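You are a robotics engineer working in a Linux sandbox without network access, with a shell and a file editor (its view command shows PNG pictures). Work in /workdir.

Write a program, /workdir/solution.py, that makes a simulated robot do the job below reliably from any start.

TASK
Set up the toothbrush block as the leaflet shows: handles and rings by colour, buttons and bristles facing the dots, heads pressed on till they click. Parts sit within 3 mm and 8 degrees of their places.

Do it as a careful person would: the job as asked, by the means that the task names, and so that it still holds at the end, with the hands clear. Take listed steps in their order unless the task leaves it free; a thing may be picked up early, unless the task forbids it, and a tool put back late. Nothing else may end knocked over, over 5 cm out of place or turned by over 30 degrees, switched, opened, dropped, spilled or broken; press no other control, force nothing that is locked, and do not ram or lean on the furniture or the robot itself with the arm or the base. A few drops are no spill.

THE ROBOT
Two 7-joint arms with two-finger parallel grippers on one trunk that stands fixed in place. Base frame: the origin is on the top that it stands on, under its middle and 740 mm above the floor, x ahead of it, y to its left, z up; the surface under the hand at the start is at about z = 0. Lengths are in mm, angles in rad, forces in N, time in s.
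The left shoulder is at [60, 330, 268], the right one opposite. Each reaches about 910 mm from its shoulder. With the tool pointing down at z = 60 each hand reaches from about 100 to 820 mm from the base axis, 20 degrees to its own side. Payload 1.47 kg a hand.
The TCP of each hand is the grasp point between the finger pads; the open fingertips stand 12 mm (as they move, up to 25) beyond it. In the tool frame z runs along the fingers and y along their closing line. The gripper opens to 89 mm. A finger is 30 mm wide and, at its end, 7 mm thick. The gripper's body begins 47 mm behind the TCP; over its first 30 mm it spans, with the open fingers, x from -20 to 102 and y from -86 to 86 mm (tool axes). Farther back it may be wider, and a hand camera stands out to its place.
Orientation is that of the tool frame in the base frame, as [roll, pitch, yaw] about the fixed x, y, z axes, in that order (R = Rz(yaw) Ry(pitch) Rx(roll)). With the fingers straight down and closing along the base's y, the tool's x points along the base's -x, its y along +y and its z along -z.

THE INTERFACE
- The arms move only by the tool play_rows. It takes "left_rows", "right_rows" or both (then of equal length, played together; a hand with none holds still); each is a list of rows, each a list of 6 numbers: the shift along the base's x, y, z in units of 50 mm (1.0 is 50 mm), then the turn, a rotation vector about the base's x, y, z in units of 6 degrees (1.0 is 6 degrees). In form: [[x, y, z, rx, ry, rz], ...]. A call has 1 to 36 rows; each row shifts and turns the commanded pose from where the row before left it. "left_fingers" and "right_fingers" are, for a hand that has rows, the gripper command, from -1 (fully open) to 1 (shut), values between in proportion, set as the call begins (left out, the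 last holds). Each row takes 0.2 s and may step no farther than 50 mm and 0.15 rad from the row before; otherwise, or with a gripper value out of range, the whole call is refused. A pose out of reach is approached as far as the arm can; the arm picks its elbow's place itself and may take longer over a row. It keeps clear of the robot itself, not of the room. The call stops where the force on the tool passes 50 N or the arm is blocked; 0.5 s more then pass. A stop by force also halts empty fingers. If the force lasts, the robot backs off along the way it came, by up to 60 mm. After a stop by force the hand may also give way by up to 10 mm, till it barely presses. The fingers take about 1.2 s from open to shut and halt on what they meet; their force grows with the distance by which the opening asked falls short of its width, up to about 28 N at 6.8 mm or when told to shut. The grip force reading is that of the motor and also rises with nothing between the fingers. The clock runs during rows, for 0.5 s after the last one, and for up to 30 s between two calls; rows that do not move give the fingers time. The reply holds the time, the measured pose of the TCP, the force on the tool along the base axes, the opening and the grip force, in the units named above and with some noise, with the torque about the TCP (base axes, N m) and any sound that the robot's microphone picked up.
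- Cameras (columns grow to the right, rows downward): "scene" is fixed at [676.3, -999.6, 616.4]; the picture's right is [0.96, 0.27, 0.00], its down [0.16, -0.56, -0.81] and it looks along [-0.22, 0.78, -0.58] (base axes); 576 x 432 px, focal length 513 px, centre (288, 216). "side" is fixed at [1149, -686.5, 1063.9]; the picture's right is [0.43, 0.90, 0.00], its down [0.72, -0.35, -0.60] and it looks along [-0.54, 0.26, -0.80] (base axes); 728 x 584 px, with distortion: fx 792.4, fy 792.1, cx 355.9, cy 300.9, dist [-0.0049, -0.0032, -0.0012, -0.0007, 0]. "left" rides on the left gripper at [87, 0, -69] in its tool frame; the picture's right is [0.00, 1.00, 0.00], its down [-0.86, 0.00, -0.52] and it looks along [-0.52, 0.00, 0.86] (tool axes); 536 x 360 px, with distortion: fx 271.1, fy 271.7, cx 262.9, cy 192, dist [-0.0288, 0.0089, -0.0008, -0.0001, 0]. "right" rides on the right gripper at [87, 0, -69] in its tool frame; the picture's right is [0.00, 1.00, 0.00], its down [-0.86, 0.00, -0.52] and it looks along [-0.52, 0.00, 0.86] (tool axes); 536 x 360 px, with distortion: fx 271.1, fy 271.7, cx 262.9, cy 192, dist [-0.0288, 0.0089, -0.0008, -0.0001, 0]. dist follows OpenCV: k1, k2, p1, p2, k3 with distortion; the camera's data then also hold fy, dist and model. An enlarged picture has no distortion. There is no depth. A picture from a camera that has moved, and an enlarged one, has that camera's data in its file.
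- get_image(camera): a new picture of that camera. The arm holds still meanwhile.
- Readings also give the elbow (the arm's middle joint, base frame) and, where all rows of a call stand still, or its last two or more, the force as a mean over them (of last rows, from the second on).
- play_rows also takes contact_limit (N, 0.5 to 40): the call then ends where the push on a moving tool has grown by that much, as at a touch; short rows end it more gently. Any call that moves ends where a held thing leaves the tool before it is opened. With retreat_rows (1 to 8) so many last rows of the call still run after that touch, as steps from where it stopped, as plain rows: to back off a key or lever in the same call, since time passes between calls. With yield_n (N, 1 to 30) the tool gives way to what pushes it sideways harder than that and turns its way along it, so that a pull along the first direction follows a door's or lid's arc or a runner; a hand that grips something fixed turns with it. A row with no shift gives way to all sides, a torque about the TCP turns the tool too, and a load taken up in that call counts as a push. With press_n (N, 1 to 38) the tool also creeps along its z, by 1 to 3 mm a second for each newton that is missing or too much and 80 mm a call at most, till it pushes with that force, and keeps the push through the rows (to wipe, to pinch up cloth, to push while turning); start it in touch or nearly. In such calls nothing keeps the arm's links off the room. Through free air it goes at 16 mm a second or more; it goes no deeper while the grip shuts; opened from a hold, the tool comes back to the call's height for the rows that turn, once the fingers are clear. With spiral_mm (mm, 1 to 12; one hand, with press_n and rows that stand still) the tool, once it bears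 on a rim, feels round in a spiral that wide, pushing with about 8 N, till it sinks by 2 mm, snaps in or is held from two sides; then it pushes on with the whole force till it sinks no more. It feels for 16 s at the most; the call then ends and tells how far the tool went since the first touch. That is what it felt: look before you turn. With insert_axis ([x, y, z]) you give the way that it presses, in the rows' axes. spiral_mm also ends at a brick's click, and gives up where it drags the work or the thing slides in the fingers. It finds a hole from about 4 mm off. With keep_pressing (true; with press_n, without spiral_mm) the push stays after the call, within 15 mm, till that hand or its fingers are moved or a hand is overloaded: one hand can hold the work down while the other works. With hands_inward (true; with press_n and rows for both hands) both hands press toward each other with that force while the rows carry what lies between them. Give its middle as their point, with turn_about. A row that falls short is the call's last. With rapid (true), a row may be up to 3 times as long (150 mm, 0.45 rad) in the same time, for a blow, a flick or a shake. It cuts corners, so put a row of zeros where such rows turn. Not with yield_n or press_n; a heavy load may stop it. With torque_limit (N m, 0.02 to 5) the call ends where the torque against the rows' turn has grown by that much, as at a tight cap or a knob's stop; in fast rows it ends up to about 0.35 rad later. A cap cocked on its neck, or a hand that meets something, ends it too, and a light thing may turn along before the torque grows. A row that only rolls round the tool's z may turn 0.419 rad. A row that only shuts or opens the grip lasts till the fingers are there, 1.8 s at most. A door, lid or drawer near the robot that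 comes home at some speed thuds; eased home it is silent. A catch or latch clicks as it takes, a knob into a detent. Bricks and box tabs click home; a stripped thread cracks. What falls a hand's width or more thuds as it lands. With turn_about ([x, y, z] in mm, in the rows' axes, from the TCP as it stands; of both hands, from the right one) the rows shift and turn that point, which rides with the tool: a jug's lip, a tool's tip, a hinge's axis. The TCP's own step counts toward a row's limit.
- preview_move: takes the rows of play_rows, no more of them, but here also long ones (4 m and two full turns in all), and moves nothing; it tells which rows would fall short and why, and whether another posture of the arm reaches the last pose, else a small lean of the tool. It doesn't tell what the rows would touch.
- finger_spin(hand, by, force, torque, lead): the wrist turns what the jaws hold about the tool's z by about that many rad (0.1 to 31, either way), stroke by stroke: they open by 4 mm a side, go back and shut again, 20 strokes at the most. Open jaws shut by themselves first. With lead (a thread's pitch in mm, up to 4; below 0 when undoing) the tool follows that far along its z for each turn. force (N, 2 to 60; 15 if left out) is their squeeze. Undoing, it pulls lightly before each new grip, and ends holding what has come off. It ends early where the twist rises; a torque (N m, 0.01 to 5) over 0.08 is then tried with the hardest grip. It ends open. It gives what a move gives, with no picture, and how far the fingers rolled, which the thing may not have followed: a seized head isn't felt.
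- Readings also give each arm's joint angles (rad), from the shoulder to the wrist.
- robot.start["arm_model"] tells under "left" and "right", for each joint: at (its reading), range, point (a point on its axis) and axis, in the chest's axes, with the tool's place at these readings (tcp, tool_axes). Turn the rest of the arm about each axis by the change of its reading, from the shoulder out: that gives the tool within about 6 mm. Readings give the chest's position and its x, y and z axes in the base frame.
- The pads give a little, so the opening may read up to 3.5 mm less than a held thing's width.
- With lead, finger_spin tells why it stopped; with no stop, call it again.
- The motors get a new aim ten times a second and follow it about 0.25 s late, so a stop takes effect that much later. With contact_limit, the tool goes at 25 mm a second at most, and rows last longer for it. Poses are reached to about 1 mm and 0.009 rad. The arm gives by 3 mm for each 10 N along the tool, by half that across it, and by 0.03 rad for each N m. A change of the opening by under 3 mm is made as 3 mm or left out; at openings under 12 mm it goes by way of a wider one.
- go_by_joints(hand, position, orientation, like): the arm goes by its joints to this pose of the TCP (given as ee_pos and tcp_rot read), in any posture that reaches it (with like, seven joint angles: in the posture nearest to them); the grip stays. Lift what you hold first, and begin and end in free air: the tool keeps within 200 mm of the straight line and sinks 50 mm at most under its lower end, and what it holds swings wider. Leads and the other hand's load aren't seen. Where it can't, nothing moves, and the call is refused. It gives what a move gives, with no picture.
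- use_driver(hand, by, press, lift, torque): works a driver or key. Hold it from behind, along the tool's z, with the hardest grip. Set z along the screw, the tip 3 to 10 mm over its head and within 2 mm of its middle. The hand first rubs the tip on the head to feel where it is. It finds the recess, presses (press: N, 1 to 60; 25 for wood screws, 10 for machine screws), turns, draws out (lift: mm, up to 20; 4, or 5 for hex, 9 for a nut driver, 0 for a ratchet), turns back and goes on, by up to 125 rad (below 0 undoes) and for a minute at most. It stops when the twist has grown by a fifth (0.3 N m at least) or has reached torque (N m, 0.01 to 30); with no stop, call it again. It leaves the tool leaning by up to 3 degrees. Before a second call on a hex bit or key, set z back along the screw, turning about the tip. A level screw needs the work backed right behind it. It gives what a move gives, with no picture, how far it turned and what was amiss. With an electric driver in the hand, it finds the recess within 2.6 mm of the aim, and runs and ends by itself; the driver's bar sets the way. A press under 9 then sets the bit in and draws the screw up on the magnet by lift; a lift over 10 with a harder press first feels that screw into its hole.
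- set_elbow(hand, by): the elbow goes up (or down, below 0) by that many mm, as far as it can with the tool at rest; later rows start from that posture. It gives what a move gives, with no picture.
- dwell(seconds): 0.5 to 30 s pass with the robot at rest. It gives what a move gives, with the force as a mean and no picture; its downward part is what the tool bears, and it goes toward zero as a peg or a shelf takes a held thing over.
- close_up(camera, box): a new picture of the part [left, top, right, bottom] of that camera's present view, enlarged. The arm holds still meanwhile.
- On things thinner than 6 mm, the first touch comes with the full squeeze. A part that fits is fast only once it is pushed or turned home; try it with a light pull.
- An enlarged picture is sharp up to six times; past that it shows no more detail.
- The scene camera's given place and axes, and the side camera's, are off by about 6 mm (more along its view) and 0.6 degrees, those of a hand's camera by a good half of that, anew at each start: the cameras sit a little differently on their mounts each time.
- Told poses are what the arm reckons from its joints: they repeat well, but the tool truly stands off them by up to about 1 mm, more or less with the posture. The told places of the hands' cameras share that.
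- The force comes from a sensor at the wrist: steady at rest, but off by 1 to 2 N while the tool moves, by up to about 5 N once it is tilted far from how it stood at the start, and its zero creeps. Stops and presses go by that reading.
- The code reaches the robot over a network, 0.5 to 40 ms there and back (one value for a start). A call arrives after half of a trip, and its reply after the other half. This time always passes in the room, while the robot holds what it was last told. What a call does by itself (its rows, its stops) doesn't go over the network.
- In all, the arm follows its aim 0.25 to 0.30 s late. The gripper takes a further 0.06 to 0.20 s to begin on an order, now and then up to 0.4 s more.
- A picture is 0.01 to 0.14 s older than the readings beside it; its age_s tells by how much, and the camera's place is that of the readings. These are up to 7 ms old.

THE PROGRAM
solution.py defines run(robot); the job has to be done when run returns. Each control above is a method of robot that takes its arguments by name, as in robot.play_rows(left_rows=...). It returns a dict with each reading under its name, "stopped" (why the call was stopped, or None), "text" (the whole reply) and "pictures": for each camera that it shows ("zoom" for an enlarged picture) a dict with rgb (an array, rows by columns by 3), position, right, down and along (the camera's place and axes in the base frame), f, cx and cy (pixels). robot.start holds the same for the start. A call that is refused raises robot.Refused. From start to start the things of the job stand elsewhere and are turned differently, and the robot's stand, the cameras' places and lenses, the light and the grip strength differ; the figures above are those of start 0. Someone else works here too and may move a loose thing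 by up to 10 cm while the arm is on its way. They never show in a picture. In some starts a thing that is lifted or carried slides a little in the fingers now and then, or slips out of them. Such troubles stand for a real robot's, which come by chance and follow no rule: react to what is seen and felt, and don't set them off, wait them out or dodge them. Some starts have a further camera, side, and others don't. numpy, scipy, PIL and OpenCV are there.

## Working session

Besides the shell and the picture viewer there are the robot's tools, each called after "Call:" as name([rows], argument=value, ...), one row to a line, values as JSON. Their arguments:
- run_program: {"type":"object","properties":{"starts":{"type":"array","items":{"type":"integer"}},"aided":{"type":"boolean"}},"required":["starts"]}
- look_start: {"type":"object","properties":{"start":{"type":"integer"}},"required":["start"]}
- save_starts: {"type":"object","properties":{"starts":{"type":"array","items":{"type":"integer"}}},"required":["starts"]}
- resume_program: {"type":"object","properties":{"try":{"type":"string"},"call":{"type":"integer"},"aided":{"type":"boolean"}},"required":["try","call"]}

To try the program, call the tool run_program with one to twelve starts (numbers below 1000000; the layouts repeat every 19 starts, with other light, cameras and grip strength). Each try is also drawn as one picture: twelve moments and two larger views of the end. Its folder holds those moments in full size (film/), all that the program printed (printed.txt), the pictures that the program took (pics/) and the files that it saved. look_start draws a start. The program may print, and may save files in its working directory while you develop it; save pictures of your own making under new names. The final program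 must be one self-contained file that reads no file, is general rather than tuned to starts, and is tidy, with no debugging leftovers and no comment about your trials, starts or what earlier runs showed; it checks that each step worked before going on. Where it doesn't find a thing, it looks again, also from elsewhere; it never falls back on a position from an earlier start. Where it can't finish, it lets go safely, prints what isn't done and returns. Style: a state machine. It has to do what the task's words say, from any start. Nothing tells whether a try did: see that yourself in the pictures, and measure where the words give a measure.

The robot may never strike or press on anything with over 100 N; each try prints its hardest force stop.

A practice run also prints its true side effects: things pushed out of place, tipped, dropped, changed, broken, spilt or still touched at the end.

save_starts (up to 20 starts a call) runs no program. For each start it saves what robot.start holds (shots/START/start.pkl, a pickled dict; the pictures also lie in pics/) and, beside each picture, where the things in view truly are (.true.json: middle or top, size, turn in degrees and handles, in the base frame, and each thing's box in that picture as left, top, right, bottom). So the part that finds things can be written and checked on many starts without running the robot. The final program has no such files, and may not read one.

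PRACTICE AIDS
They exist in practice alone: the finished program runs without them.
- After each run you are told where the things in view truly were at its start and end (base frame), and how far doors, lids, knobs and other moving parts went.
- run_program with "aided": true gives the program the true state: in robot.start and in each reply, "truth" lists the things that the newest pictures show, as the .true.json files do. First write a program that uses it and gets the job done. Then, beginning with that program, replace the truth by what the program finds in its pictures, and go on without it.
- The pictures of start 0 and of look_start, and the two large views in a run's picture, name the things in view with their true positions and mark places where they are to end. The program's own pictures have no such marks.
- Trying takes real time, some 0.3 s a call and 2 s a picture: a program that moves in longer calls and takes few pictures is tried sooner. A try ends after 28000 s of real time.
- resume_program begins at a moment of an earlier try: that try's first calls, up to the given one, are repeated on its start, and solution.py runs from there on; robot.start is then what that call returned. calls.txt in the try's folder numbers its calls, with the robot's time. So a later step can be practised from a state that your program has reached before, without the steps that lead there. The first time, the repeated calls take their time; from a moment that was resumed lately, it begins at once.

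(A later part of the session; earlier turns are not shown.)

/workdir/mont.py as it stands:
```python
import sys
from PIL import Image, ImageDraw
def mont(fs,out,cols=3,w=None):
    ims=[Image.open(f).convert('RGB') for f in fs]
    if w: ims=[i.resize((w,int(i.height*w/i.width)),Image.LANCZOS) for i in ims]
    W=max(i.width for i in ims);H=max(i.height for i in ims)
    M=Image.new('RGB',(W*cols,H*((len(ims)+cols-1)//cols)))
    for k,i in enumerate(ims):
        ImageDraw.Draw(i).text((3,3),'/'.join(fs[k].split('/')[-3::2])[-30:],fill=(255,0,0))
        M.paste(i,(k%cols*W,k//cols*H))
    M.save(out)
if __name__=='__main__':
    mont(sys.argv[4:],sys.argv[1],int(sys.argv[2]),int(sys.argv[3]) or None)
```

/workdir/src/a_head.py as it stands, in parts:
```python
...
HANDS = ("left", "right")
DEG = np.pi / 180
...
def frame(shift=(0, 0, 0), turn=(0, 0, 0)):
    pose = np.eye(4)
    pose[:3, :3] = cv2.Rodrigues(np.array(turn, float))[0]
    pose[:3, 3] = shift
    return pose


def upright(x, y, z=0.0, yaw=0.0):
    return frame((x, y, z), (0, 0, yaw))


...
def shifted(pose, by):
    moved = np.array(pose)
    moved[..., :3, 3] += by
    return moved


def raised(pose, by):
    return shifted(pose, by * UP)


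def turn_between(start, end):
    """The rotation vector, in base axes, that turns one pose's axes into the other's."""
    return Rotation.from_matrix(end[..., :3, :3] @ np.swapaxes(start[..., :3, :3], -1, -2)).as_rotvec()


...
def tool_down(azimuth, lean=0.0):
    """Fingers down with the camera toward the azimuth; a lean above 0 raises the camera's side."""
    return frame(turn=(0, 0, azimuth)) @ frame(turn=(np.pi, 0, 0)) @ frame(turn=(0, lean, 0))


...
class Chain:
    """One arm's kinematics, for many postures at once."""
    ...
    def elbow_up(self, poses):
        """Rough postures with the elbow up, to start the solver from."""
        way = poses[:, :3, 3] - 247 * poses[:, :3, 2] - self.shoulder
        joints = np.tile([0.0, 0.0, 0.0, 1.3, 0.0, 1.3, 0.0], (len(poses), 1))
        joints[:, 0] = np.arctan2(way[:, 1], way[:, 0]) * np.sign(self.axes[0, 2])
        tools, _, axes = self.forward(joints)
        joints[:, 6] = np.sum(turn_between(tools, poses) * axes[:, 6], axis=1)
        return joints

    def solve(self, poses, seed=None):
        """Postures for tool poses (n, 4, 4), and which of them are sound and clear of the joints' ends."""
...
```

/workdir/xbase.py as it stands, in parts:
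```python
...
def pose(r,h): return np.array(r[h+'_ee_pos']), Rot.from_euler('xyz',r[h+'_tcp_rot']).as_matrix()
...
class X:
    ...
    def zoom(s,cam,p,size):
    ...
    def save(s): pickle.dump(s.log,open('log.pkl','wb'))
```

View /tmp/a.png

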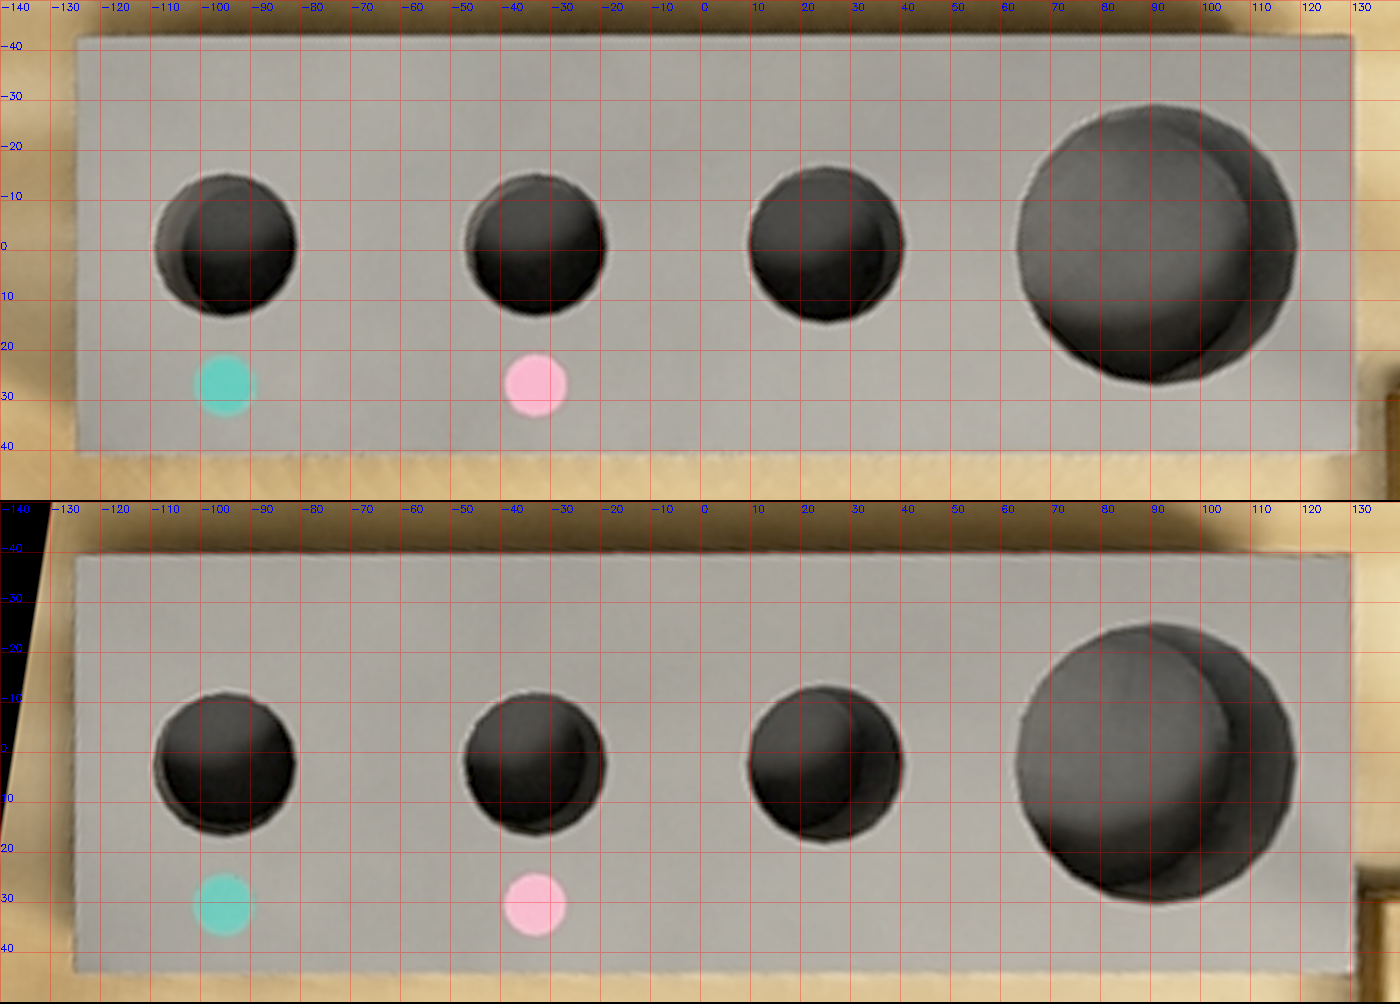

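```bash
cd /workdir; sed -i 's/\[0.0, 0.0, 0.0, 1.3, 0.0, 1.3, 0.0\]/[0.0, 0.0, 0.0, 1.9, 0.0, np.pi - 1.9, 0.0]/' src/a_head.py
cat >> xbase.py <<'E'
class Y(X):
    def __init__(s,robot):
        X.__init__(s,robot); st=robot.start
        chest=frame(st['chest position']); chest[:3,:3]=np.array(st['chest axes']).T
        s.c={h:Chain(st['arm_model'][h],chest) for h in HANDS}; s.aim={}
    def T(s,h):
        p,R=pose(s.last,h); T=frame(p); T[:3,:3]=R; return T
    def err(s,h,T): return (s.T(h)[:3,3]-T[:3,3]).round(1).tolist(), (turn_between(T,s.T(h))*1000).round().tolist()
    def rep(s,h,t,T):
        r=s.last
        print(t,r['clock'],'err',*s.err(h,T),'F',r[h+'_wrist_force'],'w',r[h+'_grip_width'],r[h+'_grip_force'],'q3',r[h+'_joint angles'][2],r['stopped'] or '',{k:v for k,v in r.items() if not k.startswith(('left_','right_','chest')) and 'allow' not in k and k not in('text','truth','pictures','clock','stopped')} or '')
    def go(s,h,T):
        q,ok=s.c[h].solve(T[None])
        s.last=s.r.go_by_joints(hand=h,position=T[:3,3].tolist(),orientation=Rot.from_matrix(T[:3,:3]).as_euler('xyz').tolist(),like=q[0].tolist())
        s.aim[h]=T; s.rep(h,'go dq=%.2f'%np.abs(q[0]-s.last[h+'_joint angles']).max(),T)
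    def line(s,h,T,step=30,**k):
        d=T[:3,3]-s.aim[h][:3,3]; w=turn_between(s.aim[h],T)
        n=min(36,int(max(1,np.ceil(np.linalg.norm(d)/step),np.ceil(np.linalg.norm(w)/.14))))
        s.last=s.r.play_rows(**{h+'_rows':[list(d/n/50)+list(np.degrees(w)/n/6)]*n},**k)
        s.aim[h]=s.T(h) if s.last['stopped'] or 'press_n' in k else T
        s.rep(h,'line',T)
    def gr(s,h,w):
        s.last=s.r.play_rows(**{h+'_rows':[[0]*6],h+'_fingers':float(np.clip(1-2*w/89,-1,1))}); s.rep(h,'grip %s'%w,s.aim[h])
    def settle(s,h,T,n=2):
        for i in range(n):
            M=s.T(h); A=frame(turn=turn_between(M,T))@s.aim[h]; A[:3,3]=s.aim[h][:3,3]+T[:3,3]-M[:3,3]
            import io,contextlib
            with contextlib.redirect_stdout(io.StringIO()): s.line(h,A)
            print(' settle',*s.err(h,T))
E
cat src/a_head.py xbase.py > solution.py; cat >> solution.py <<'E'
def run(robot):
    x=Y(robot); h='right'
    B=upright(425,-259,0,-46*DEG)
    def tr(name):
        r=robot.get_image(camera='scene'); print([ (t['centre'],t['yaw'],t['tilt'],t['foot_top_z']) for t in r['truth'] if name in t['name']])
    def job(name,O,Tg,az,zt,w,hov,ins,lim=6,press=False,az2=None):
        G=raised(tool_down(az*DEG),zt+25); P=O@G; Q=Tg@raised(tool_down((az if az2 is None else az2)*DEG),zt+25)
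        print('=====',name)
        x.go(h,raised(P,190)); x.gr(h,w+20); x.line(h,raised(P,hov)); x.zoom(h,O[:3,3]+[0,0,zt],90)
        x.line(h,raised(P,3)); x.settle(h,P); x.gr(h,0); x.line(h,raised(P,15),5); x.line(h,raised(P,190)); x.zoom(h,O[:3,3]+[0,0,190+zt/2],90); tr(name)
        x.go(h,raised(Q,max(70,190-Tg[2,3]))); x.line(h,raised(Q,ins)); x.settle(h,raised(Q,ins)); x.zoom(h,Tg[:3,3]+[0,0,ins],70); tr(name)
        x.line(h,raised(x.aim[h],-ins-6),2,contact_limit=lim); tr(name)
        if press:
            x.line(h,x.aim[h],press_n=20,spiral_mm=3); print(x.last['text'][-300:]);tr(name)
        x.zoom(h,Tg[:3,3]+[0,0,5],70)
        x.gr(h,w+14); x.line(h,raised(x.aim[h],100)); x.zoom(h,Tg[:3,3]+[0,0,zt+20],80); tr(name)
    try:
        job('teal tooth',upright(275,-232,0,-19*DEG),B@upright(-98,0,6),90,100,27,70,32)
        job('teal marker',upright(673,-488,0,0),B@upright(-98,0,138),-15,1.5,20,40,34,2,az2=90)
        job('head',upright(541.2,-456,10,-10*DEG),B@upright(-98,0,144),45,4,15,80,28,press=True)
        job('cover',upright(617,-299,0,0),B@upright(-98,0,179),-15,15,27,50,42,2,az2=90)
    finally: x.save()
E
```

```text
(no output)
```

Call:
run_program(starts=[0], aided=true)

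```text
start 0: the program ran to its end; ended at 108 s after 102 calls; force stops 0; side effects: none; picture: runs/006_start0/film.png
truly, at the start (base frame, mm): toothbrush block middle [425.0, -259.0, 15.0], turned -46.0 degrees; teal toothbrush handle middle [275.0, -232.0, 79.0], turned -19.0 degrees; teal marker ring middle [673.0, -488.0, 3.0], turned -168.0 degrees; brush cover middle [617.0, -299.0, 18.0], turned -72.0 degrees; pink toothbrush handle middle [178.0, -194.0, 79.0], turned -92.0 degrees; pink marker ring middle [703.0, -529.0, 3.0], turned 134.0 degrees; brush cover middle [749.0, -458.0, 18.0], turned 25.0 degrees; rinsing beaker middle [318.0, -379.0, 43.0], turned -4.0 degrees; mint toothpaste tube middle [442.0, -113.0, 65.0], turned -166.0 degrees; brush head middle [505.0, -421.0, 44.0], turned -75.0 degrees; brush head middle [541.0, -457.0, 44.0], turned -10.0 degrees; leaflet middle [599.0, -25.0, 133.0], turned -46.0 degrees
truly, at the end (base frame, mm): toothbrush block middle [425.0, -259.0, 15.0], turned -46.0 degrees; teal toothbrush handle middle [357.0, -189.0, 86.0], turned -47.0 degrees; teal marker ring middle [357.0, -189.0, 142.0], turned -112.0 degrees; brush cover middle [357.0, -188.0, 204.0], turned -12.0 degrees; pink toothbrush handle middle [178.0, -194.0, 79.0], turned -92.0 degrees; pink marker ring middle [703.0, -529.0, 3.0], turned 134.0 degrees; brush cover middle [749.0, -458.0, 18.0], turned 25.0 degrees; rinsing beaker middle [318.0, -379.0, 43.0], turned -4.0 degrees; mint toothpaste tube middle [442.0, -113.0, 65.0], turned -166.0 degrees; brush head middle [505.0, -421.0, 44.0], turned -82.0 degrees; brush head middle [356.0, -189.0, 185.0], turned -45.0 degrees; leaflet middle [599.0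, -25.0, 133.0], turned -46.0 degrees
.0, 44.0], -82.0, 0, [10.0, 79.0]), ([356.0, -189.0, 185.0], -45.0, 0, [150.0, 219.0])]
===== cover
go dq=0.00 86.6 err [0.4, -0.4, 0.2] [2.0, -0.0, 2.0] F [0.3, 0.1, -0.1] w 28.8 0.1 q3 0.0  
grip 47 87.8 err [0.5, -0.2, 0.2] [2.0, -0.0, 2.0] F [0.1, 0.1, -0.2] w 46.8 0.0 q3 0.0  
line 89.4 err [0.5, -0.4, 0.0] [2.0, -0.0, 2.0] F [0.1, 0.2, 0.2] w 46.8 0.0 q3 0.0  
zoom 16 right [ 617. -299.   15.] 2.46 times; it has an f, cx and cy of its own
line 90.4 err [0.0, -0.2, -0.2] [2.0, -0.0, 2.0] F [0.2, 0.0, 0.1] w 46.8 0.0 q3 0.0  
 settle [-0.1, 0.0, 0.7] [2.0, -0.0, 2.0]
 settle [-0.3, -0.1, -0.4] [2.0, -0.0, 2.0]
grip 0 93.4 err [-0.6, -0.1, 0.3] [0.0, -4.0, -1.0] F [0.2, 0.4, 0.4] w 27.3 27.8 q3 -0.003  
line 94.8 err [0.2, 0.3, 0.4] [-3.0, -3.0, -4.0] F [0.0, 0.3, -0.4] w 27.3 27.7 q3 -0.005  
line 96.6 err [-0.2, -0.2, 0.3] [-2.0, -2.0, -4.0] F [0.1, 0.4, -0.6] w 27.3 27.7 q3 -0.007  
zoom 17 right [ 617. -299.  198.] 1.92 times; it has an f, cx and cy of its own
[([616.0, -299.0, 209.0], -71.0, 0, [191.0, 227.0]), ([749.0, -458.0, 18.0], 25.0, 0, [0.0, 36.0])]
go dq=0.01 98.5 err [-0.3, -0.1, -0.1] [-1.0, -4.0, 2.0] F [0.4, 0.1, -0.2] w 27.3 28.2 q3 0.007  
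line 99.3 err [-0.0, 0.1, 0.3] [-1.0, -7.0, 0.0] F [0.2, 0.2, 0.0] w 27.3 27.9 q3 0.009  
 settle [-0.3, -0.1, -0.1] [4.0, 8.0, 0.0]
 settle [-0.0, -0.2, 0.1] [-3.0, -2.0, 0.0]
zoom 18 right [ 357. -189.  221.] 2.59 times; it has an f, cx and cy of its own
[([357.0, -189.0, 239.0], -12.0, 0, [221.0, 258.0]), ([749.0, -458.0, 18.0], 25.0, 0, [0.0, 36.0])]
line 105.5 err [0.4, -0.2, 12.6] [0.0, -1.0, 0.0] F [0.2, 0.0, 0.6] w 27.3 27.9 q3 0.01 stopped in row 20 (right hand): the force on the tool changed by as much as was asked; the commanded pose now lies on the row's line, as far along as the tool got {'stopped in row 20 (right hand)': "the force on the tool changed by as much as was asked; the commanded pose now lies on the row's line, as far along as the tool got"}
[([357.0, -189.0, 204.0], -12.0, 0, [186.0, 222.0]), ([749.0, -458.0, 18.0], 25.0, 0, [0.0, 36.0])]
zoom 19 right [ 357. -189.  184.] 2.62 times; it has an f, cx and cy of its own
grip 41 106.8 err [0.0, 0.0, 0.0] [0.0, 0.0, 0.0] F [0.2, 0.0, 0.0] w 41.2 0.1 q3 0.01  
line 108.2 err [-1.0, -0.5, -0.1] [1.0, -1.0, -0.0] F [0.3, 0.0, -0.1] w 41.2 0.0 q3 0.012  
zoom 20 right [ 357. -189.  214.] 3.27 times; it has an f, cx and cy of its own
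[([357.0, -188.0, 204.0], -12.0, 4, [185.0, 223.0]), ([749.0, -458.0, 18.0], 25.0, 0, [0.0, 36.0])]
```

```bash
cd /workdir; grep -v ^zoom runs/006_start0/printed.txt | sed 's/{.stopped in[^}]*}//; s/the force on the tool changed by as much as was asked; the commanded pose now lies on the row.s line, as far along as the tool got/TOUCH/g; s/\.0\([],]\)/\1/g; s/q3 -\?0.0[0-9]*//' | cut -c1-420 | sed '/= cover/,$d'; python3 mont.py /tmp/a.png 5 390 runs/006_start0/pics/*zoom.png
```

```text
===== teal tooth
go dq=0.01 4.6 err [0, 0.2, -0.3] [-2, 1, 4] F [-0.1, 0, 0.1] w 88.7 0.2   
grip 47 6.0 err [0.1, 0.3, -0.4] [-1, 2, 4] F [-0.1, -0.1, 0.1] w 46.8 0.1   
line 7.4 err [0.3, 0.2, -0.1] [-3, 3, 4] F [-0.1, 0.2, 0] w 46.8 0.0   
line 8.6 err [-0.2, 0.2, 0.3] [-3, 3, 4] F [-0.3, -0.1, 0.1] w 46.8 0.0   
 settle [-0.4, 0, -0.1] [2, -8, -5]
 settle [0.9, 0.5, 0] [-2, 0, 4]
grip 0 11.8 err [0.2, 0.6, 0.1] [1, -4, 2] F [-0.2, 0.2, -0.1] w 26.0 27.5   
line 13.2 err [0, -0.2, -0.4] [1, 2, 4] F [-0.2, 0, -1.2] w 25.1 27.7   
line 15.0 err [-0.4, -0.4, 1] [1, 3, 4] F [0.1, 0.2, -0.9] w 25.1 27.7   
[([275, -233, 260], -20, 1, [180, 339])]
go dq=0.01 16.4 err [0.2, 0.4, -0.5] [2, -3, 0] F [-0.2, 0.2, -1.1] w 25.1 27.3   
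line 18.2 err [-0, 0.7, 0.5] [5, 2, 0] F [-1.1, 0.4, 0.2] w 25.1 28.0   
 settle [-0, 0.4, 0.6] [5, 2, 0]
 settle [-0.1, 0.5, 0.6] [-0, 5, 2]
[([357, -188, 107], -47, 1, [28, 187])]
line 23.0 err [0.1, 0.9, 18.4] [1, -0, 2] F [-0.1, 0.1, 0.4] w 25.1 28.2  stopped in row 13 (right hand): TOUCH 
[([357, -189, 86], -47, 0, [7, 165])]
grip 41 24.1 err [0.1, -1.3, -0.1] [0, 0, 0] F [-0.2, -0.2, 0.1] w 41.2 0.0   
line 25.5 err [-0.2, -1.3, -0.1] [0, 0, 0] F [0, 0.2, 0.3] w 41.2 0.0   
[([357, -190, 86], -47, 0, [7, 165])]
===== teal marker
go dq=0.01 28.5 err [0.1, 0.8, 1.3] [-1, 2, 5] F [0.1, 0.3, -0.3] w 41.2 0.1   
grip 40 30.1 err [0, 0, -0.3] [-1, 4, 5] F [-0.2, 0, -0.1] w 41.2 0.2   
line 31.7 err [0.4, -0.1, 0.9] [-1, 2, 5] F [0.1, 0.2, 0.1] w 41.2 0.1   
line 32.9 err [-0.2, -0.2, -0.3] [-1, 2, 5] F [-0.4, 0.1, -0.1] w 41.2 0.1   
 settle [-0.2, 0, 0.6] [1, -3, -3]
 settle [0, 0.1, -0.6] [-1, 2, -3]
grip 0 36.3 err [-0, -0.2, 0.1] [-1, 1, -2] F [-0.2, 0, -0.1] w 19.2 27.6   
line 37.7 err [0.5, 0, 0.5] [-1, 2, -3] F [-0.1, 0.1, -0.2] w 19.2 27.8   
line 39.6 err [0, -0.8, 0.3] [-1, 2, -3] F [-0.5, -0.1, 0.6] w 19.2 27.5   
[([673, -489, 194], -168, 0, [191, 197])]
go dq=0.01 41.9 err [-0.2, 0.2, 0] [3, -0, 2] F [0.2, 0.1, -0.2] w 19.2 27.5   
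line 42.9 err [0.2, 0.4, 0.4] [3, -0, 0] F [-0.2, 0.1, 0.1] w 19.2 28.5   
 settle [0.3, 0, 0.2] [3, -0, 0]
 settle [-1.1, 0, -0.2] [-5, -2, 0]
[([356, -189, 175], -109, 0, [172, 178])]
line 48.8 err [0, 0.2, 7.4] [-0, -3, 0] F [0.2, 0, 0.5] w 19.2 27.8  stopped in row 19 (right hand): TOUCH 
[([357, -189, 142], -110, 0, [139, 145])]
grip 34 50.0 err [0, 0, -0.1] [0, 0, 0] F [0.1, 0, -0.1] w 34.4 0.0   
line 51.4 err [-0.6, -0.1, 0.7] [-0, -3, -2] F [0.1, 0, 0.2] w 34.4 0.0   
[([357, -189, 142], -112, 0, [139, 145])]
===== head
go dq=0.08 53.9 err [-0.2, 1.2, -0.3] [-2, -1, 4] F [-0.1, -0.1, -0.4] w 34.4 0.1   
grip 35 55.5 err [0.1, -0.1, -0.2] [-0, -0, 2] F [0, 0, -0.4] w 34.4 0.0   
line 56.9 err [-0.3, 0, -0.4] [-2, 1, 4] F [-0.1, 0, -0.1] w 34.4 0.1   
line 58.1 err [-0.7, 0, -0.4] [0, 3, 1] F [-0.1, 0.1, -0.5] w 34.4 0.1   
 settle [0.1, 0.1, 0.2] [0, 0, 1]
 settle [0.3, 0, 0.4] [-1, -1, 2]
grip 0 61.1 err [-0.3, 0.1, 0.1] [-1, 2, -5] F [-0.1, 0, -0.3] w 14.9 27.8   
line 62.3 err [0.1, 0.1, -0.3] [-0, -0, 2] F [0.1, 0, -0.3] w 14.9 27.4   
line 64.1 err [-0.4, -0.2, 0.5] [-2, 1, 3] F [0.1, 0, -0.1] w 14.9 27.0   
[([505, -421, 44], -82, 0, [10, 79]), ([540, -457, 234], -9, 0, [200, 269])]
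go dq=0.02 66.4 err [-0.6, 0.3, 0] [2, -2, -2] F [0.3, 0, 0] w 14.9 27.9   
line 67.4 err [0.4, -0.1, -0.2] [2, -4, -2] F [-0.2, 0, -0.4] w 14.9 27.9   
 settle [-0.3, -0.3, -0.2] [-2, 5, -2]
 settle [-0.3, -0.3, -0.4] [2, -4, 6]
[([505, -421, 44], -82, 0, [10, 79]), ([356, -189, 206], -45, 0, [172, 240])]
line 71.7 err [0, -0.2, 20.1] [2, -1, 3] F [0.1, -0.4, 0.2] w 14.9 27.9  stopped in row 10 (right hand): TOUCH 
[([505, -421, 44], -82, 0, [10, 79]), ([356, -189, 193], -45, 0, [158, 227])]
line 82.1 err [3.1, 4.3, -7.9] [-16, 0, 2] F [-0.5, -0.1, 0.5] w 14.9 28.2  stopped in row 1 (right hand): it sank and bears again, or is held from two sides; the commanded pose is now the measured one {'the right tool went since the first touch': [1.7, 3.5, -7.8], 'stopped in row 1 (right hand)': 'it sank and bears again, or is held from two sides; the commanded pose is now the measured one'}
[3.316, -4.363]
the right tool went since the first touch: [1.7, 3.5, -7.8]
chest position: [-0.1, 0.1, 267.8]
chest axes: [[1, 0, 0], [0, 1, 0], [0, 0, 1]]
stopped in row 1 (right hand): it sank and bears again, or is held from two sides; the commanded pose is now the measured one
[([505, -421, 44], -82, 0, [10, 79]), ([359, -185, 185], -45, 1, [150, 219])]
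grip 29 83.3 err [0.1, 0.1, -0.1] [0, 0, 0] F [-0.2, 0.3, -0.1] w 28.8 0.0   
line 84.7 err [-0.3, -0.3, -0.2] [2, -2, -1] F [0, 0.4, -0.3] w 28.8 0.0   
[([505, -421, 44], -82, 0, [10, 79]), ([356, -189, 185], -45, 0, [150, 219])]
```

View /tmp/a.png

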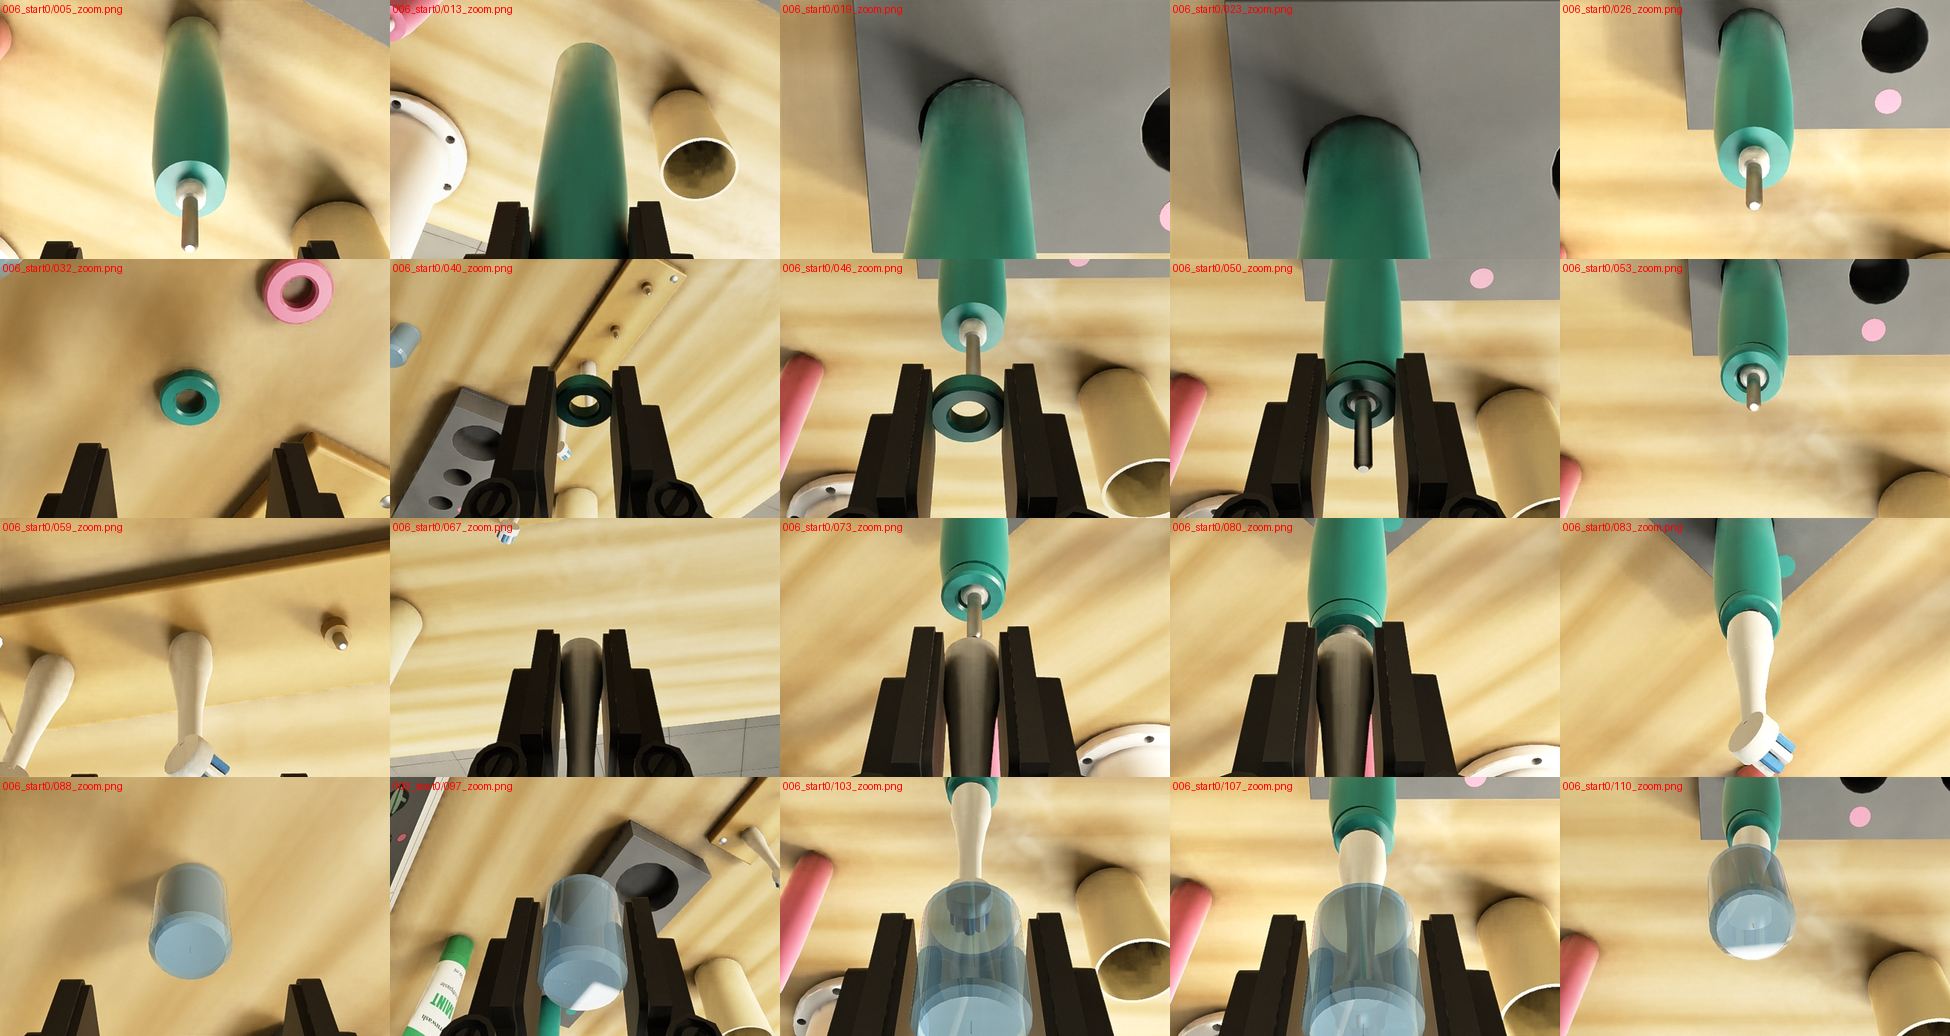

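```bash
cd /workdir; sed -n '60,75p' runs/006_start0/calls.txt | tr '\n' ';'; cat src/a_head.py xbase.py > solution.py; cat >> solution.py <<'E'
def run(robot):
    import io,contextlib
    x=Y(robot); h='right'; x.aim[h]=x.T(h)
    def tr():
        r=robot.close_up(camera='right',box=[200,150,330,250]); return [ (t['centre'],t['yaw'],t['tilt'],t['foot_top_z'][0]) for t in r['truth'] if t['centre'][2]>80 and abs(t['centre'][0]-357)<20]
    H=x.T(h); print(tr())
    for d in [(0,0),(1,0),(2,0),(3,0),(-1,0),(-2,0),(1,1),(1,2),(1,-1),(1,-2),(0.7,0)]:
        with contextlib.redirect_stdout(io.StringIO()):
            T=shifted(H,[*d,-4]); x.line(h,T)
            x.line(h,raised(T,-22),2,contact_limit=3)
        print(d,x.err(h,H))
        with contextlib.redirect_stdout(io.StringIO()):
            if d!=(0.7,0): x.line(h,T,5)
    for f in (10,20,30,38):
        x.line(h,raised(x.aim[h],-16),1,contact_limit=f); print(x.err(h,H),tr())
        if 'click' in x.last['text']: print(x.last['text'][-400:]); break
    x.line(h,raised(x.aim[h],-8),1,contact_limit=8); print(x.err(h,H),tr())
    x.line(h,raised(x.aim[h],6),2); print(x.err(h,H),tr())
E
```

```text
60 64.1 s play_rows;61 64.1 s close_up;62 64.2 s get_image;63 66.4 s go_by_joints;64 67.4 s play_rows;65 68.2 s play_rows;66 69.0 s play_rows;67 69.0 s close_up;68 69.1 s get_image;69 71.7 s play_rows;70 71.7 s get_image;71 82.1 s play_rows;72 82.1 s get_image;73 82.1 s close_up;74 83.3 s play_rows;75 84.7 s play_rows;
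```

Call:
resume_program(try="006_start0", call=67, aided=true)

```text
start 0: the program ran to its end; ended at 124 s after 45 calls; force stops 1, the hardest at 53 N; side effects: ts ring1 is still touched; ts head2 is still touched; picture: runs/007_start0/film.png
truly, at the start (base frame, mm): toothbrush block middle [425.0, -259.0, 15.0], turned -46.0 degrees; teal toothbrush handle middle [275.0, -232.0, 79.0], turned -19.0 degrees; teal marker ring middle [673.0, -488.0, 3.0], turned -168.0 degrees; brush cover middle [617.0, -299.0, 18.0], turned -72.0 degrees; pink toothbrush handle middle [178.0, -194.0, 79.0], turned -92.0 degrees; pink marker ring middle [703.0, -529.0, 3.0], turned 134.0 degrees; brush cover middle [749.0, -458.0, 18.0], turned 25.0 degrees; rinsing beaker middle [318.0, -379.0, 43.0], turned -4.0 degrees; mint toothpaste tube middle [442.0, -113.0, 65.0], turned -166.0 degrees; brush head middle [505.0, -421.0, 44.0], turned -75.0 degrees; brush head middle [541.0, -457.0, 44.0], turned -10.0 degrees; leaflet middle [599.0, -25.0, 133.0], turned -46.0 degrees
truly, at the end (base frame, mm): toothbrush block middle [425.0, -259.0, 15.0], turned -46.0 degrees; teal toothbrush handle middle [362.0, -187.0, 92.0], turned -46.0 degrees; teal marker ring middle [365.0, -185.0, 148.0], turned -116.0 degrees; brush cover middle [617.0, -299.0, 18.0], turned -72.0 degrees; pink toothbrush handle middle [178.0, -194.0, 79.0], turned -92.0 degrees; pink marker ring middle [703.0, -529.0, 3.0], turned 134.0 degrees; brush cover middle [749.0, -458.0, 18.0], turned 25.0 degrees; rinsing beaker middle [318.0, -379.0, 43.0], turned -4.0 degrees; mint toothpaste tube middle [442.0, -113.0, 65.0], turned -166.0 degrees; brush head middle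 [505.0, -421.0, 44.0], turned -82.0 degrees; brush head middle [367.0, -186.0, 189.0], turned -45.0 degrees; leaflet middle [599.0, -25.0, 133.0], turned -46.0 degrees
ose now lies on the row's line, as far along as the tool got {'stopped in row 9 (right hand)': "the force on the tool changed by as much as was asked; the commanded pose now lies on the row's line, as far along as the tool got"}
([1.1, 0.4, -14.4], [2.0, -4.0, -8.0]) [([358.0, -189.0, 86.0], -47.0, 0, 7.0), ([357.0, -188.0, 142.0], -116.0, 0, 139.0), ([357.0, -189.0, 192.0], -46.0, 0, 157.0)]
line 114.0 err [2.5, 0.8, 9.5] [-5.0, -7.0, -0.0] F [-0.9, -0.4, 15.3] w 14.9 27.5 q3 0.047  
([3.6, 1.2, -20.9], [-3.0, -11.0, -8.0]) [([359.0, -188.0, 86.0], -47.0, 1, 7.0), ([360.0, -187.0, 142.0], -116.0, 1, 139.0), ([360.0, -188.0, 185.0], -46.0, 1, 151.0)]
line 117.8 err [5.1, 1.9, 16.1] [-3.0, -16.0, -0.0] F [-2.1, -1.6, 27.5] w 14.9 28.2 q3 0.051  
([6.2, 2.3, -30.3], [-1.0, -20.0, -8.0]) [([360.0, -188.0, 86.0], -46.0, 2, 7.0), ([362.0, -186.0, 142.0], -116.0, 2, 139.0), ([363.0, -187.0, 183.0], -45.0, 2, 149.0)]
line 121.2 err [7.7, 3.2, 32.1] [-12.0, -14.0, 2.0] F [-1.8, -1.3, 3.3] w 14.9 28.3 q3 0.058 stopped in row 15 (right hand): the force on the tool passed its limit at 53 N (the readings are from after the stop); the commanded pose is now the measured one {'stops so far': '1, the hardest at 53 N', 'stopped in row 15 (right hand)': 'the force on the tool passed its limit at 53 N (the readings are from after the stop); the commanded pose is now the measured one'}
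([8.8, 3.6, -30.3], [-10.0, -18.0, -6.0]) [([362.0, -187.0, 87.0], -46.0, 4, 7.0), ([364.0, -185.0, 142.0], -116.0, 3, 139.0), ([366.0, -186.0, 183.0], -45.0, 2, 149.0)]
line 123.0 err [1.7, 0.4, 8.2] [-2.0, 2.0, -0.0] F [-0.7, -0.4, 1.7] w 14.9 27.5 q3 0.059 stopped in row 6 (right hand): the force on the tool changed by as much as was asked; the commanded pose now lies on the row's line, as far along as the tool got {'stops so far': '1, the hardest at 53 N', 'stopped in row 6 (right hand)': "the force on the tool changed by as much as was asked; the commanded pose now lies on the row's line, as far along as the tool got"}
([10.5, 4.0, -30.1], [-12.0, -16.0, -6.0]) [([362.0, -187.0, 87.0], -46.0, 4, 7.0), ([366.0, -185.0, 143.0], -116.0, 4, 139.0), ([367.0, -185.0, 183.0], -45.0, 2, 149.0)]
line 124.2 err [-0.8, -0.4, -0.8] [7.0, -2.0, -1.0] F [-0.7, -0.4, -1.4] w 14.9 28.2 q3 0.054  {'stops so far': '1, the hardest at 53 N'}
([9.7, 3.6, -24.9], [-5.0, -18.0, -7.0]) [([362.0, -187.0, 92.0], -46.0, 4, 12.0), ([365.0, -185.0, 148.0], -116.0, 4, 144.0), ([367.0, -186.0, 189.0], -45.0, 2, 154.0)]
```

```bash
cd /workdir; cat > pr.sh <<'E'
grep -v ^zoom $1/printed.txt | sed 's/{.stopped in[^}]*}//; s/the force on the tool changed by as much as was asked; the commanded pose now lies on the row.s line, as far along as the tool got/TOUCH/g; s/\.0\([],]\)/\1/g; s/q3 -\?0.0[0-9]*//' | cut -c1-300
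E
sh pr.sh runs/007_start0 | head -14;  python3 mont.py /tmp/a.png 3 450 $(ls runs/007_start0/pics/*zoom.png | tail -6)
```

```text
[([357, -190, 86], -47, 0, 7.0), ([357, -189, 142], -112, 0, 139.0), ([356, -189, 206], -45, 0, 172.0)]
(0, 0) ([0.4, 0.2, -12.6], [0, 1, 0])
(1, 0) ([1.4, 0.5, -12.8], [0, 1, 0])
(2, 0) ([2, -0.3, -12.7], [0, 1, 0])
(3, 0) ([2.8, 0.7, -12.6], [0, 1, 0])
(-1, 0) ([-1.3, -0.2, -12.4], [0, 1, 0])
(-2, 0) ([-2.1, -0.1, -6.9], [0, 1, 0])
(1, 1) ([1.2, 0.9, -12.9], [0, 1, 0])
(1, 2) ([1, 1.9, -13.1], [2, -6, 1])
(1, -1) ([0.7, -1, -12.7], [0, 1, 1])
(1, -2) ([1.1, -1.7, -8.7], [0, 1, 1])
(0.7, 0) ([0.8, -0.3, -12.5], [0, 1, -8])
line 110.2 err [0.3, 0.7, 14.1] [2, -5, 0] F [0.2, 0.1, 0.6] w 14.9 28.3  stopped in row 9 (right hand): TOUCH 
([1.1, 0.4, -14.4], [2, -4, -8]) [([358, -189, 86], -47, 0, 7.0), ([357, -188, 142], -116, 0, 139.0), ([357, -189, 192], -46, 0, 157.0)]
```

View /tmp/a.png

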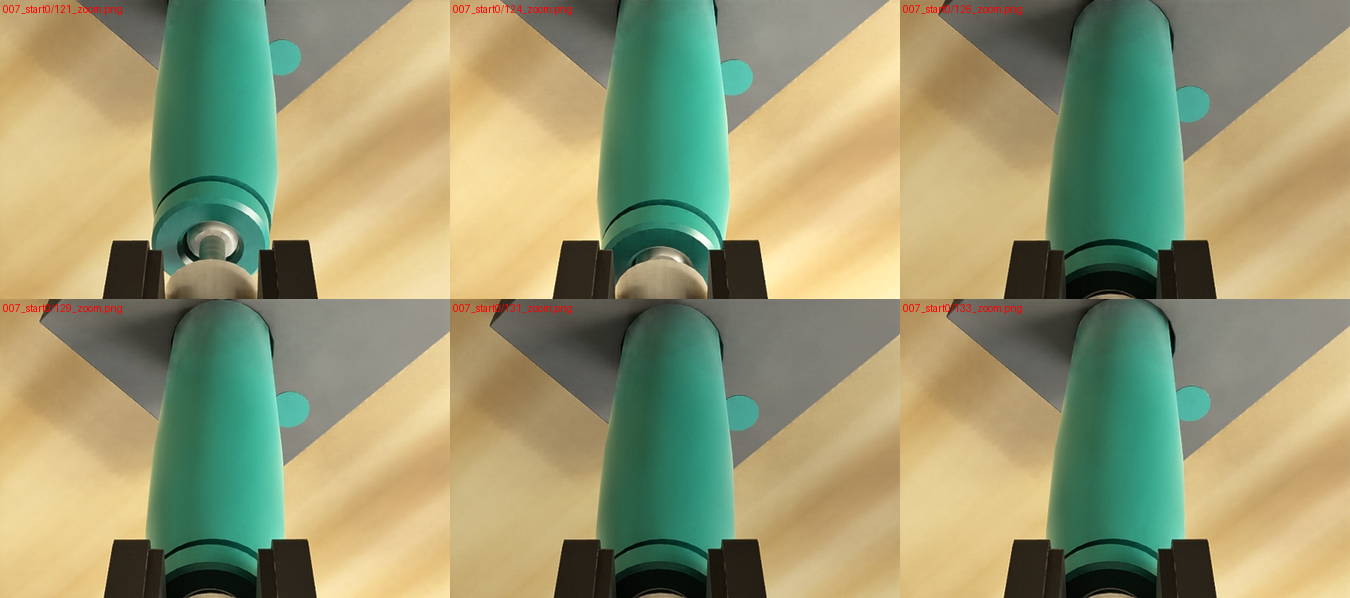

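```bash
cd /workdir; cat src/a_head.py xbase.py > solution.py; cat >> solution.py <<'E'
def run(robot):
    x=Y(robot); h='right'; x.aim[h]=x.T(h)
    def tr():
        r=robot.close_up(camera='right',box=[200,150,330,250]); return [ (t['centre'],t['yaw'],t['tilt'],t['foot_top_z'][0]) for t in r['truth'] if t['centre'][2]>80 and abs(t['centre'][0]-357)<20 and 'ring' not in t['name']]
    H=x.T(h)
    x.line(h,raised(H,-22),2,contact_limit=8);print(x.err(h,H),tr())
    x.gr(h,30)
    x.line(h,raised(x.aim[h],-22),2,contact_limit=3);print(x.err(h,H),tr())
    for f in (10,15,20,26,32,38):
        x.last=robot.play_rows(right_rows=[[0]*6]*5,press_n=f); x.aim[h]=x.T(h); x.rep(h,'press %d'%f,H); print(tr())
        A=H.copy(); A[2,3]=x.T(h)[2,3]+2; x.line(h,raised(x.aim[h],2)); x.line(h,A)
    x.line(h,raised(x.aim[h],90)); print(tr())
    print(' '*3000)
E
```

```text
(no output)
```

Call:
resume_program(try="006_start0", call=67, aided=true)

```text
start 0: the program ran to its end; ended at 96 s after 31 calls; force stops 0; side effects: none; picture: runs/008_start0/film.png
truly, at the start (base frame, mm): toothbrush block middle [425.0, -259.0, 15.0], turned -46.0 degrees; teal toothbrush handle middle [275.0, -232.0, 79.0], turned -19.0 degrees; teal marker ring middle [673.0, -488.0, 3.0], turned -168.0 degrees; brush cover middle [617.0, -299.0, 18.0], turned -72.0 degrees; pink toothbrush handle middle [178.0, -194.0, 79.0], turned -92.0 degrees; pink marker ring middle [703.0, -529.0, 3.0], turned 134.0 degrees; brush cover middle [749.0, -458.0, 18.0], turned 25.0 degrees; rinsing beaker middle [318.0, -379.0, 43.0], turned -4.0 degrees; mint toothpaste tube middle [442.0, -113.0, 65.0], turned -166.0 degrees; brush head middle [505.0, -421.0, 44.0],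 turned -75.0 degrees; brush head middle [541.0, -457.0, 44.0], turned -10.0 degrees; leaflet middle [599.0, -25.0, 133.0], turned -46.0 degrees
truly, at the end (base frame, mm): toothbrush block middle [425.0, -259.0, 15.0], turned -46.0 degrees; teal toothbrush handle middle [358.0, -188.0, 86.0], turned -47.0 degrees; teal marker ring middle [358.0, -188.0, 142.0], turned -111.0 degrees; brush cover middle [617.0, -299.0, 18.0], turned -72.0 degrees; pink toothbrush handle middle [178.0, -194.0, 79.0], turned -92.0 degrees; pink marker ring middle [703.0, -529.0, 3.0], turned 134.0 degrees; brush cover middle [749.0, -458.0, 18.0], turned 25.0 degrees; rinsing beaker middle [318.0, -379.0, 43.0], turned -4.0 degrees; mint toothpaste tube middle [442.0, -113.0, 65.0], turned -166.0 degrees; brush head middle [505.0, -421.0, 44.0], turned -82.0 degrees; brush head middle [357.0, -189.0, 179.0], turned -45.0 degrees; leaflet middle [599.0, -25.0, 133.0], turned -46.0 degrees
```

```bash
cd /workdir; sh pr.sh runs/008_start0 | grep -v '^line'
```

```text
([1, 0.8, -13.8], [0, 1, -0]) [([357, -188, 86], -48, 0, 7.0), ([357, -188, 192], -45, 0, 158.0)]
grip 30 73.1 err [-0.8, -0.3, 0.3] [0, 0, 0] F [0, 0, -0.2] w 29.4 0.1   
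([0.4, 0.7, -20.7], [0, 1, -0]) [([357, -189, 86], -48, 0, 7.0), ([356, -189, 192], -45, 1, 158.0)]
press 10 76.4 err [2.5, 1.5, -22] [2, -6, 0] F [0.1, 0.2, 10.2] w 29.4 0.1   
[([357, -189, 86], -48, 0, 7.0), ([356, -189, 192], -45, 1, 157.0)]
press 15 79.6 err [0, 0.5, -28] [4, -6, 0] F [0.1, -0.4, 12.2] w 29.4 0.0   
[([357, -189, 86], -48, 0, 7.0), ([355, -189, 186], -45, 2, 151.0)]
press 20 82.8 err [1.8, 0.5, -29] [-1, -6, -1] F [-0.2, 0, 20] w 29.4 0.0   
[([357, -189, 86], -48, 0, 7.0), ([356, -189, 185], -45, 0, 150.0)]
press 26 86.1 err [1.6, 0.7, -30.2] [3, -1, 1] F [0.3, 0.1, 25.5] w 29.4 0.1   
[([357, -189, 86], -48, 0, 7.0), ([356, -189, 184], -45, 0, 149.0)]
press 32 89.4 err [1.3, 0.7, -35.2] [2, -2, -7] F [0, 0.1, 31.1] w 29.4 0.0   {'heard': 'snap'}
[([357, -189, 86], -48, 0, 7.0), ([356, -189, 179], -46, 1, 144.0)]
press 38 92.8 err [1.4, 0.3, -35.2] [2, -7, 1] F [0.1, -0.1, 37.7] w 29.4 0.1   
[([357, -189, 86], -47, 0, 7.0), ([356, -189, 179], -45, 0, 144.0)]
[([358, -188, 86], -47, 0, 7.0), ([358, -189, 179], -45, 0, 145.0)]
                                                                                                                                                                                                                                                                                                            
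```

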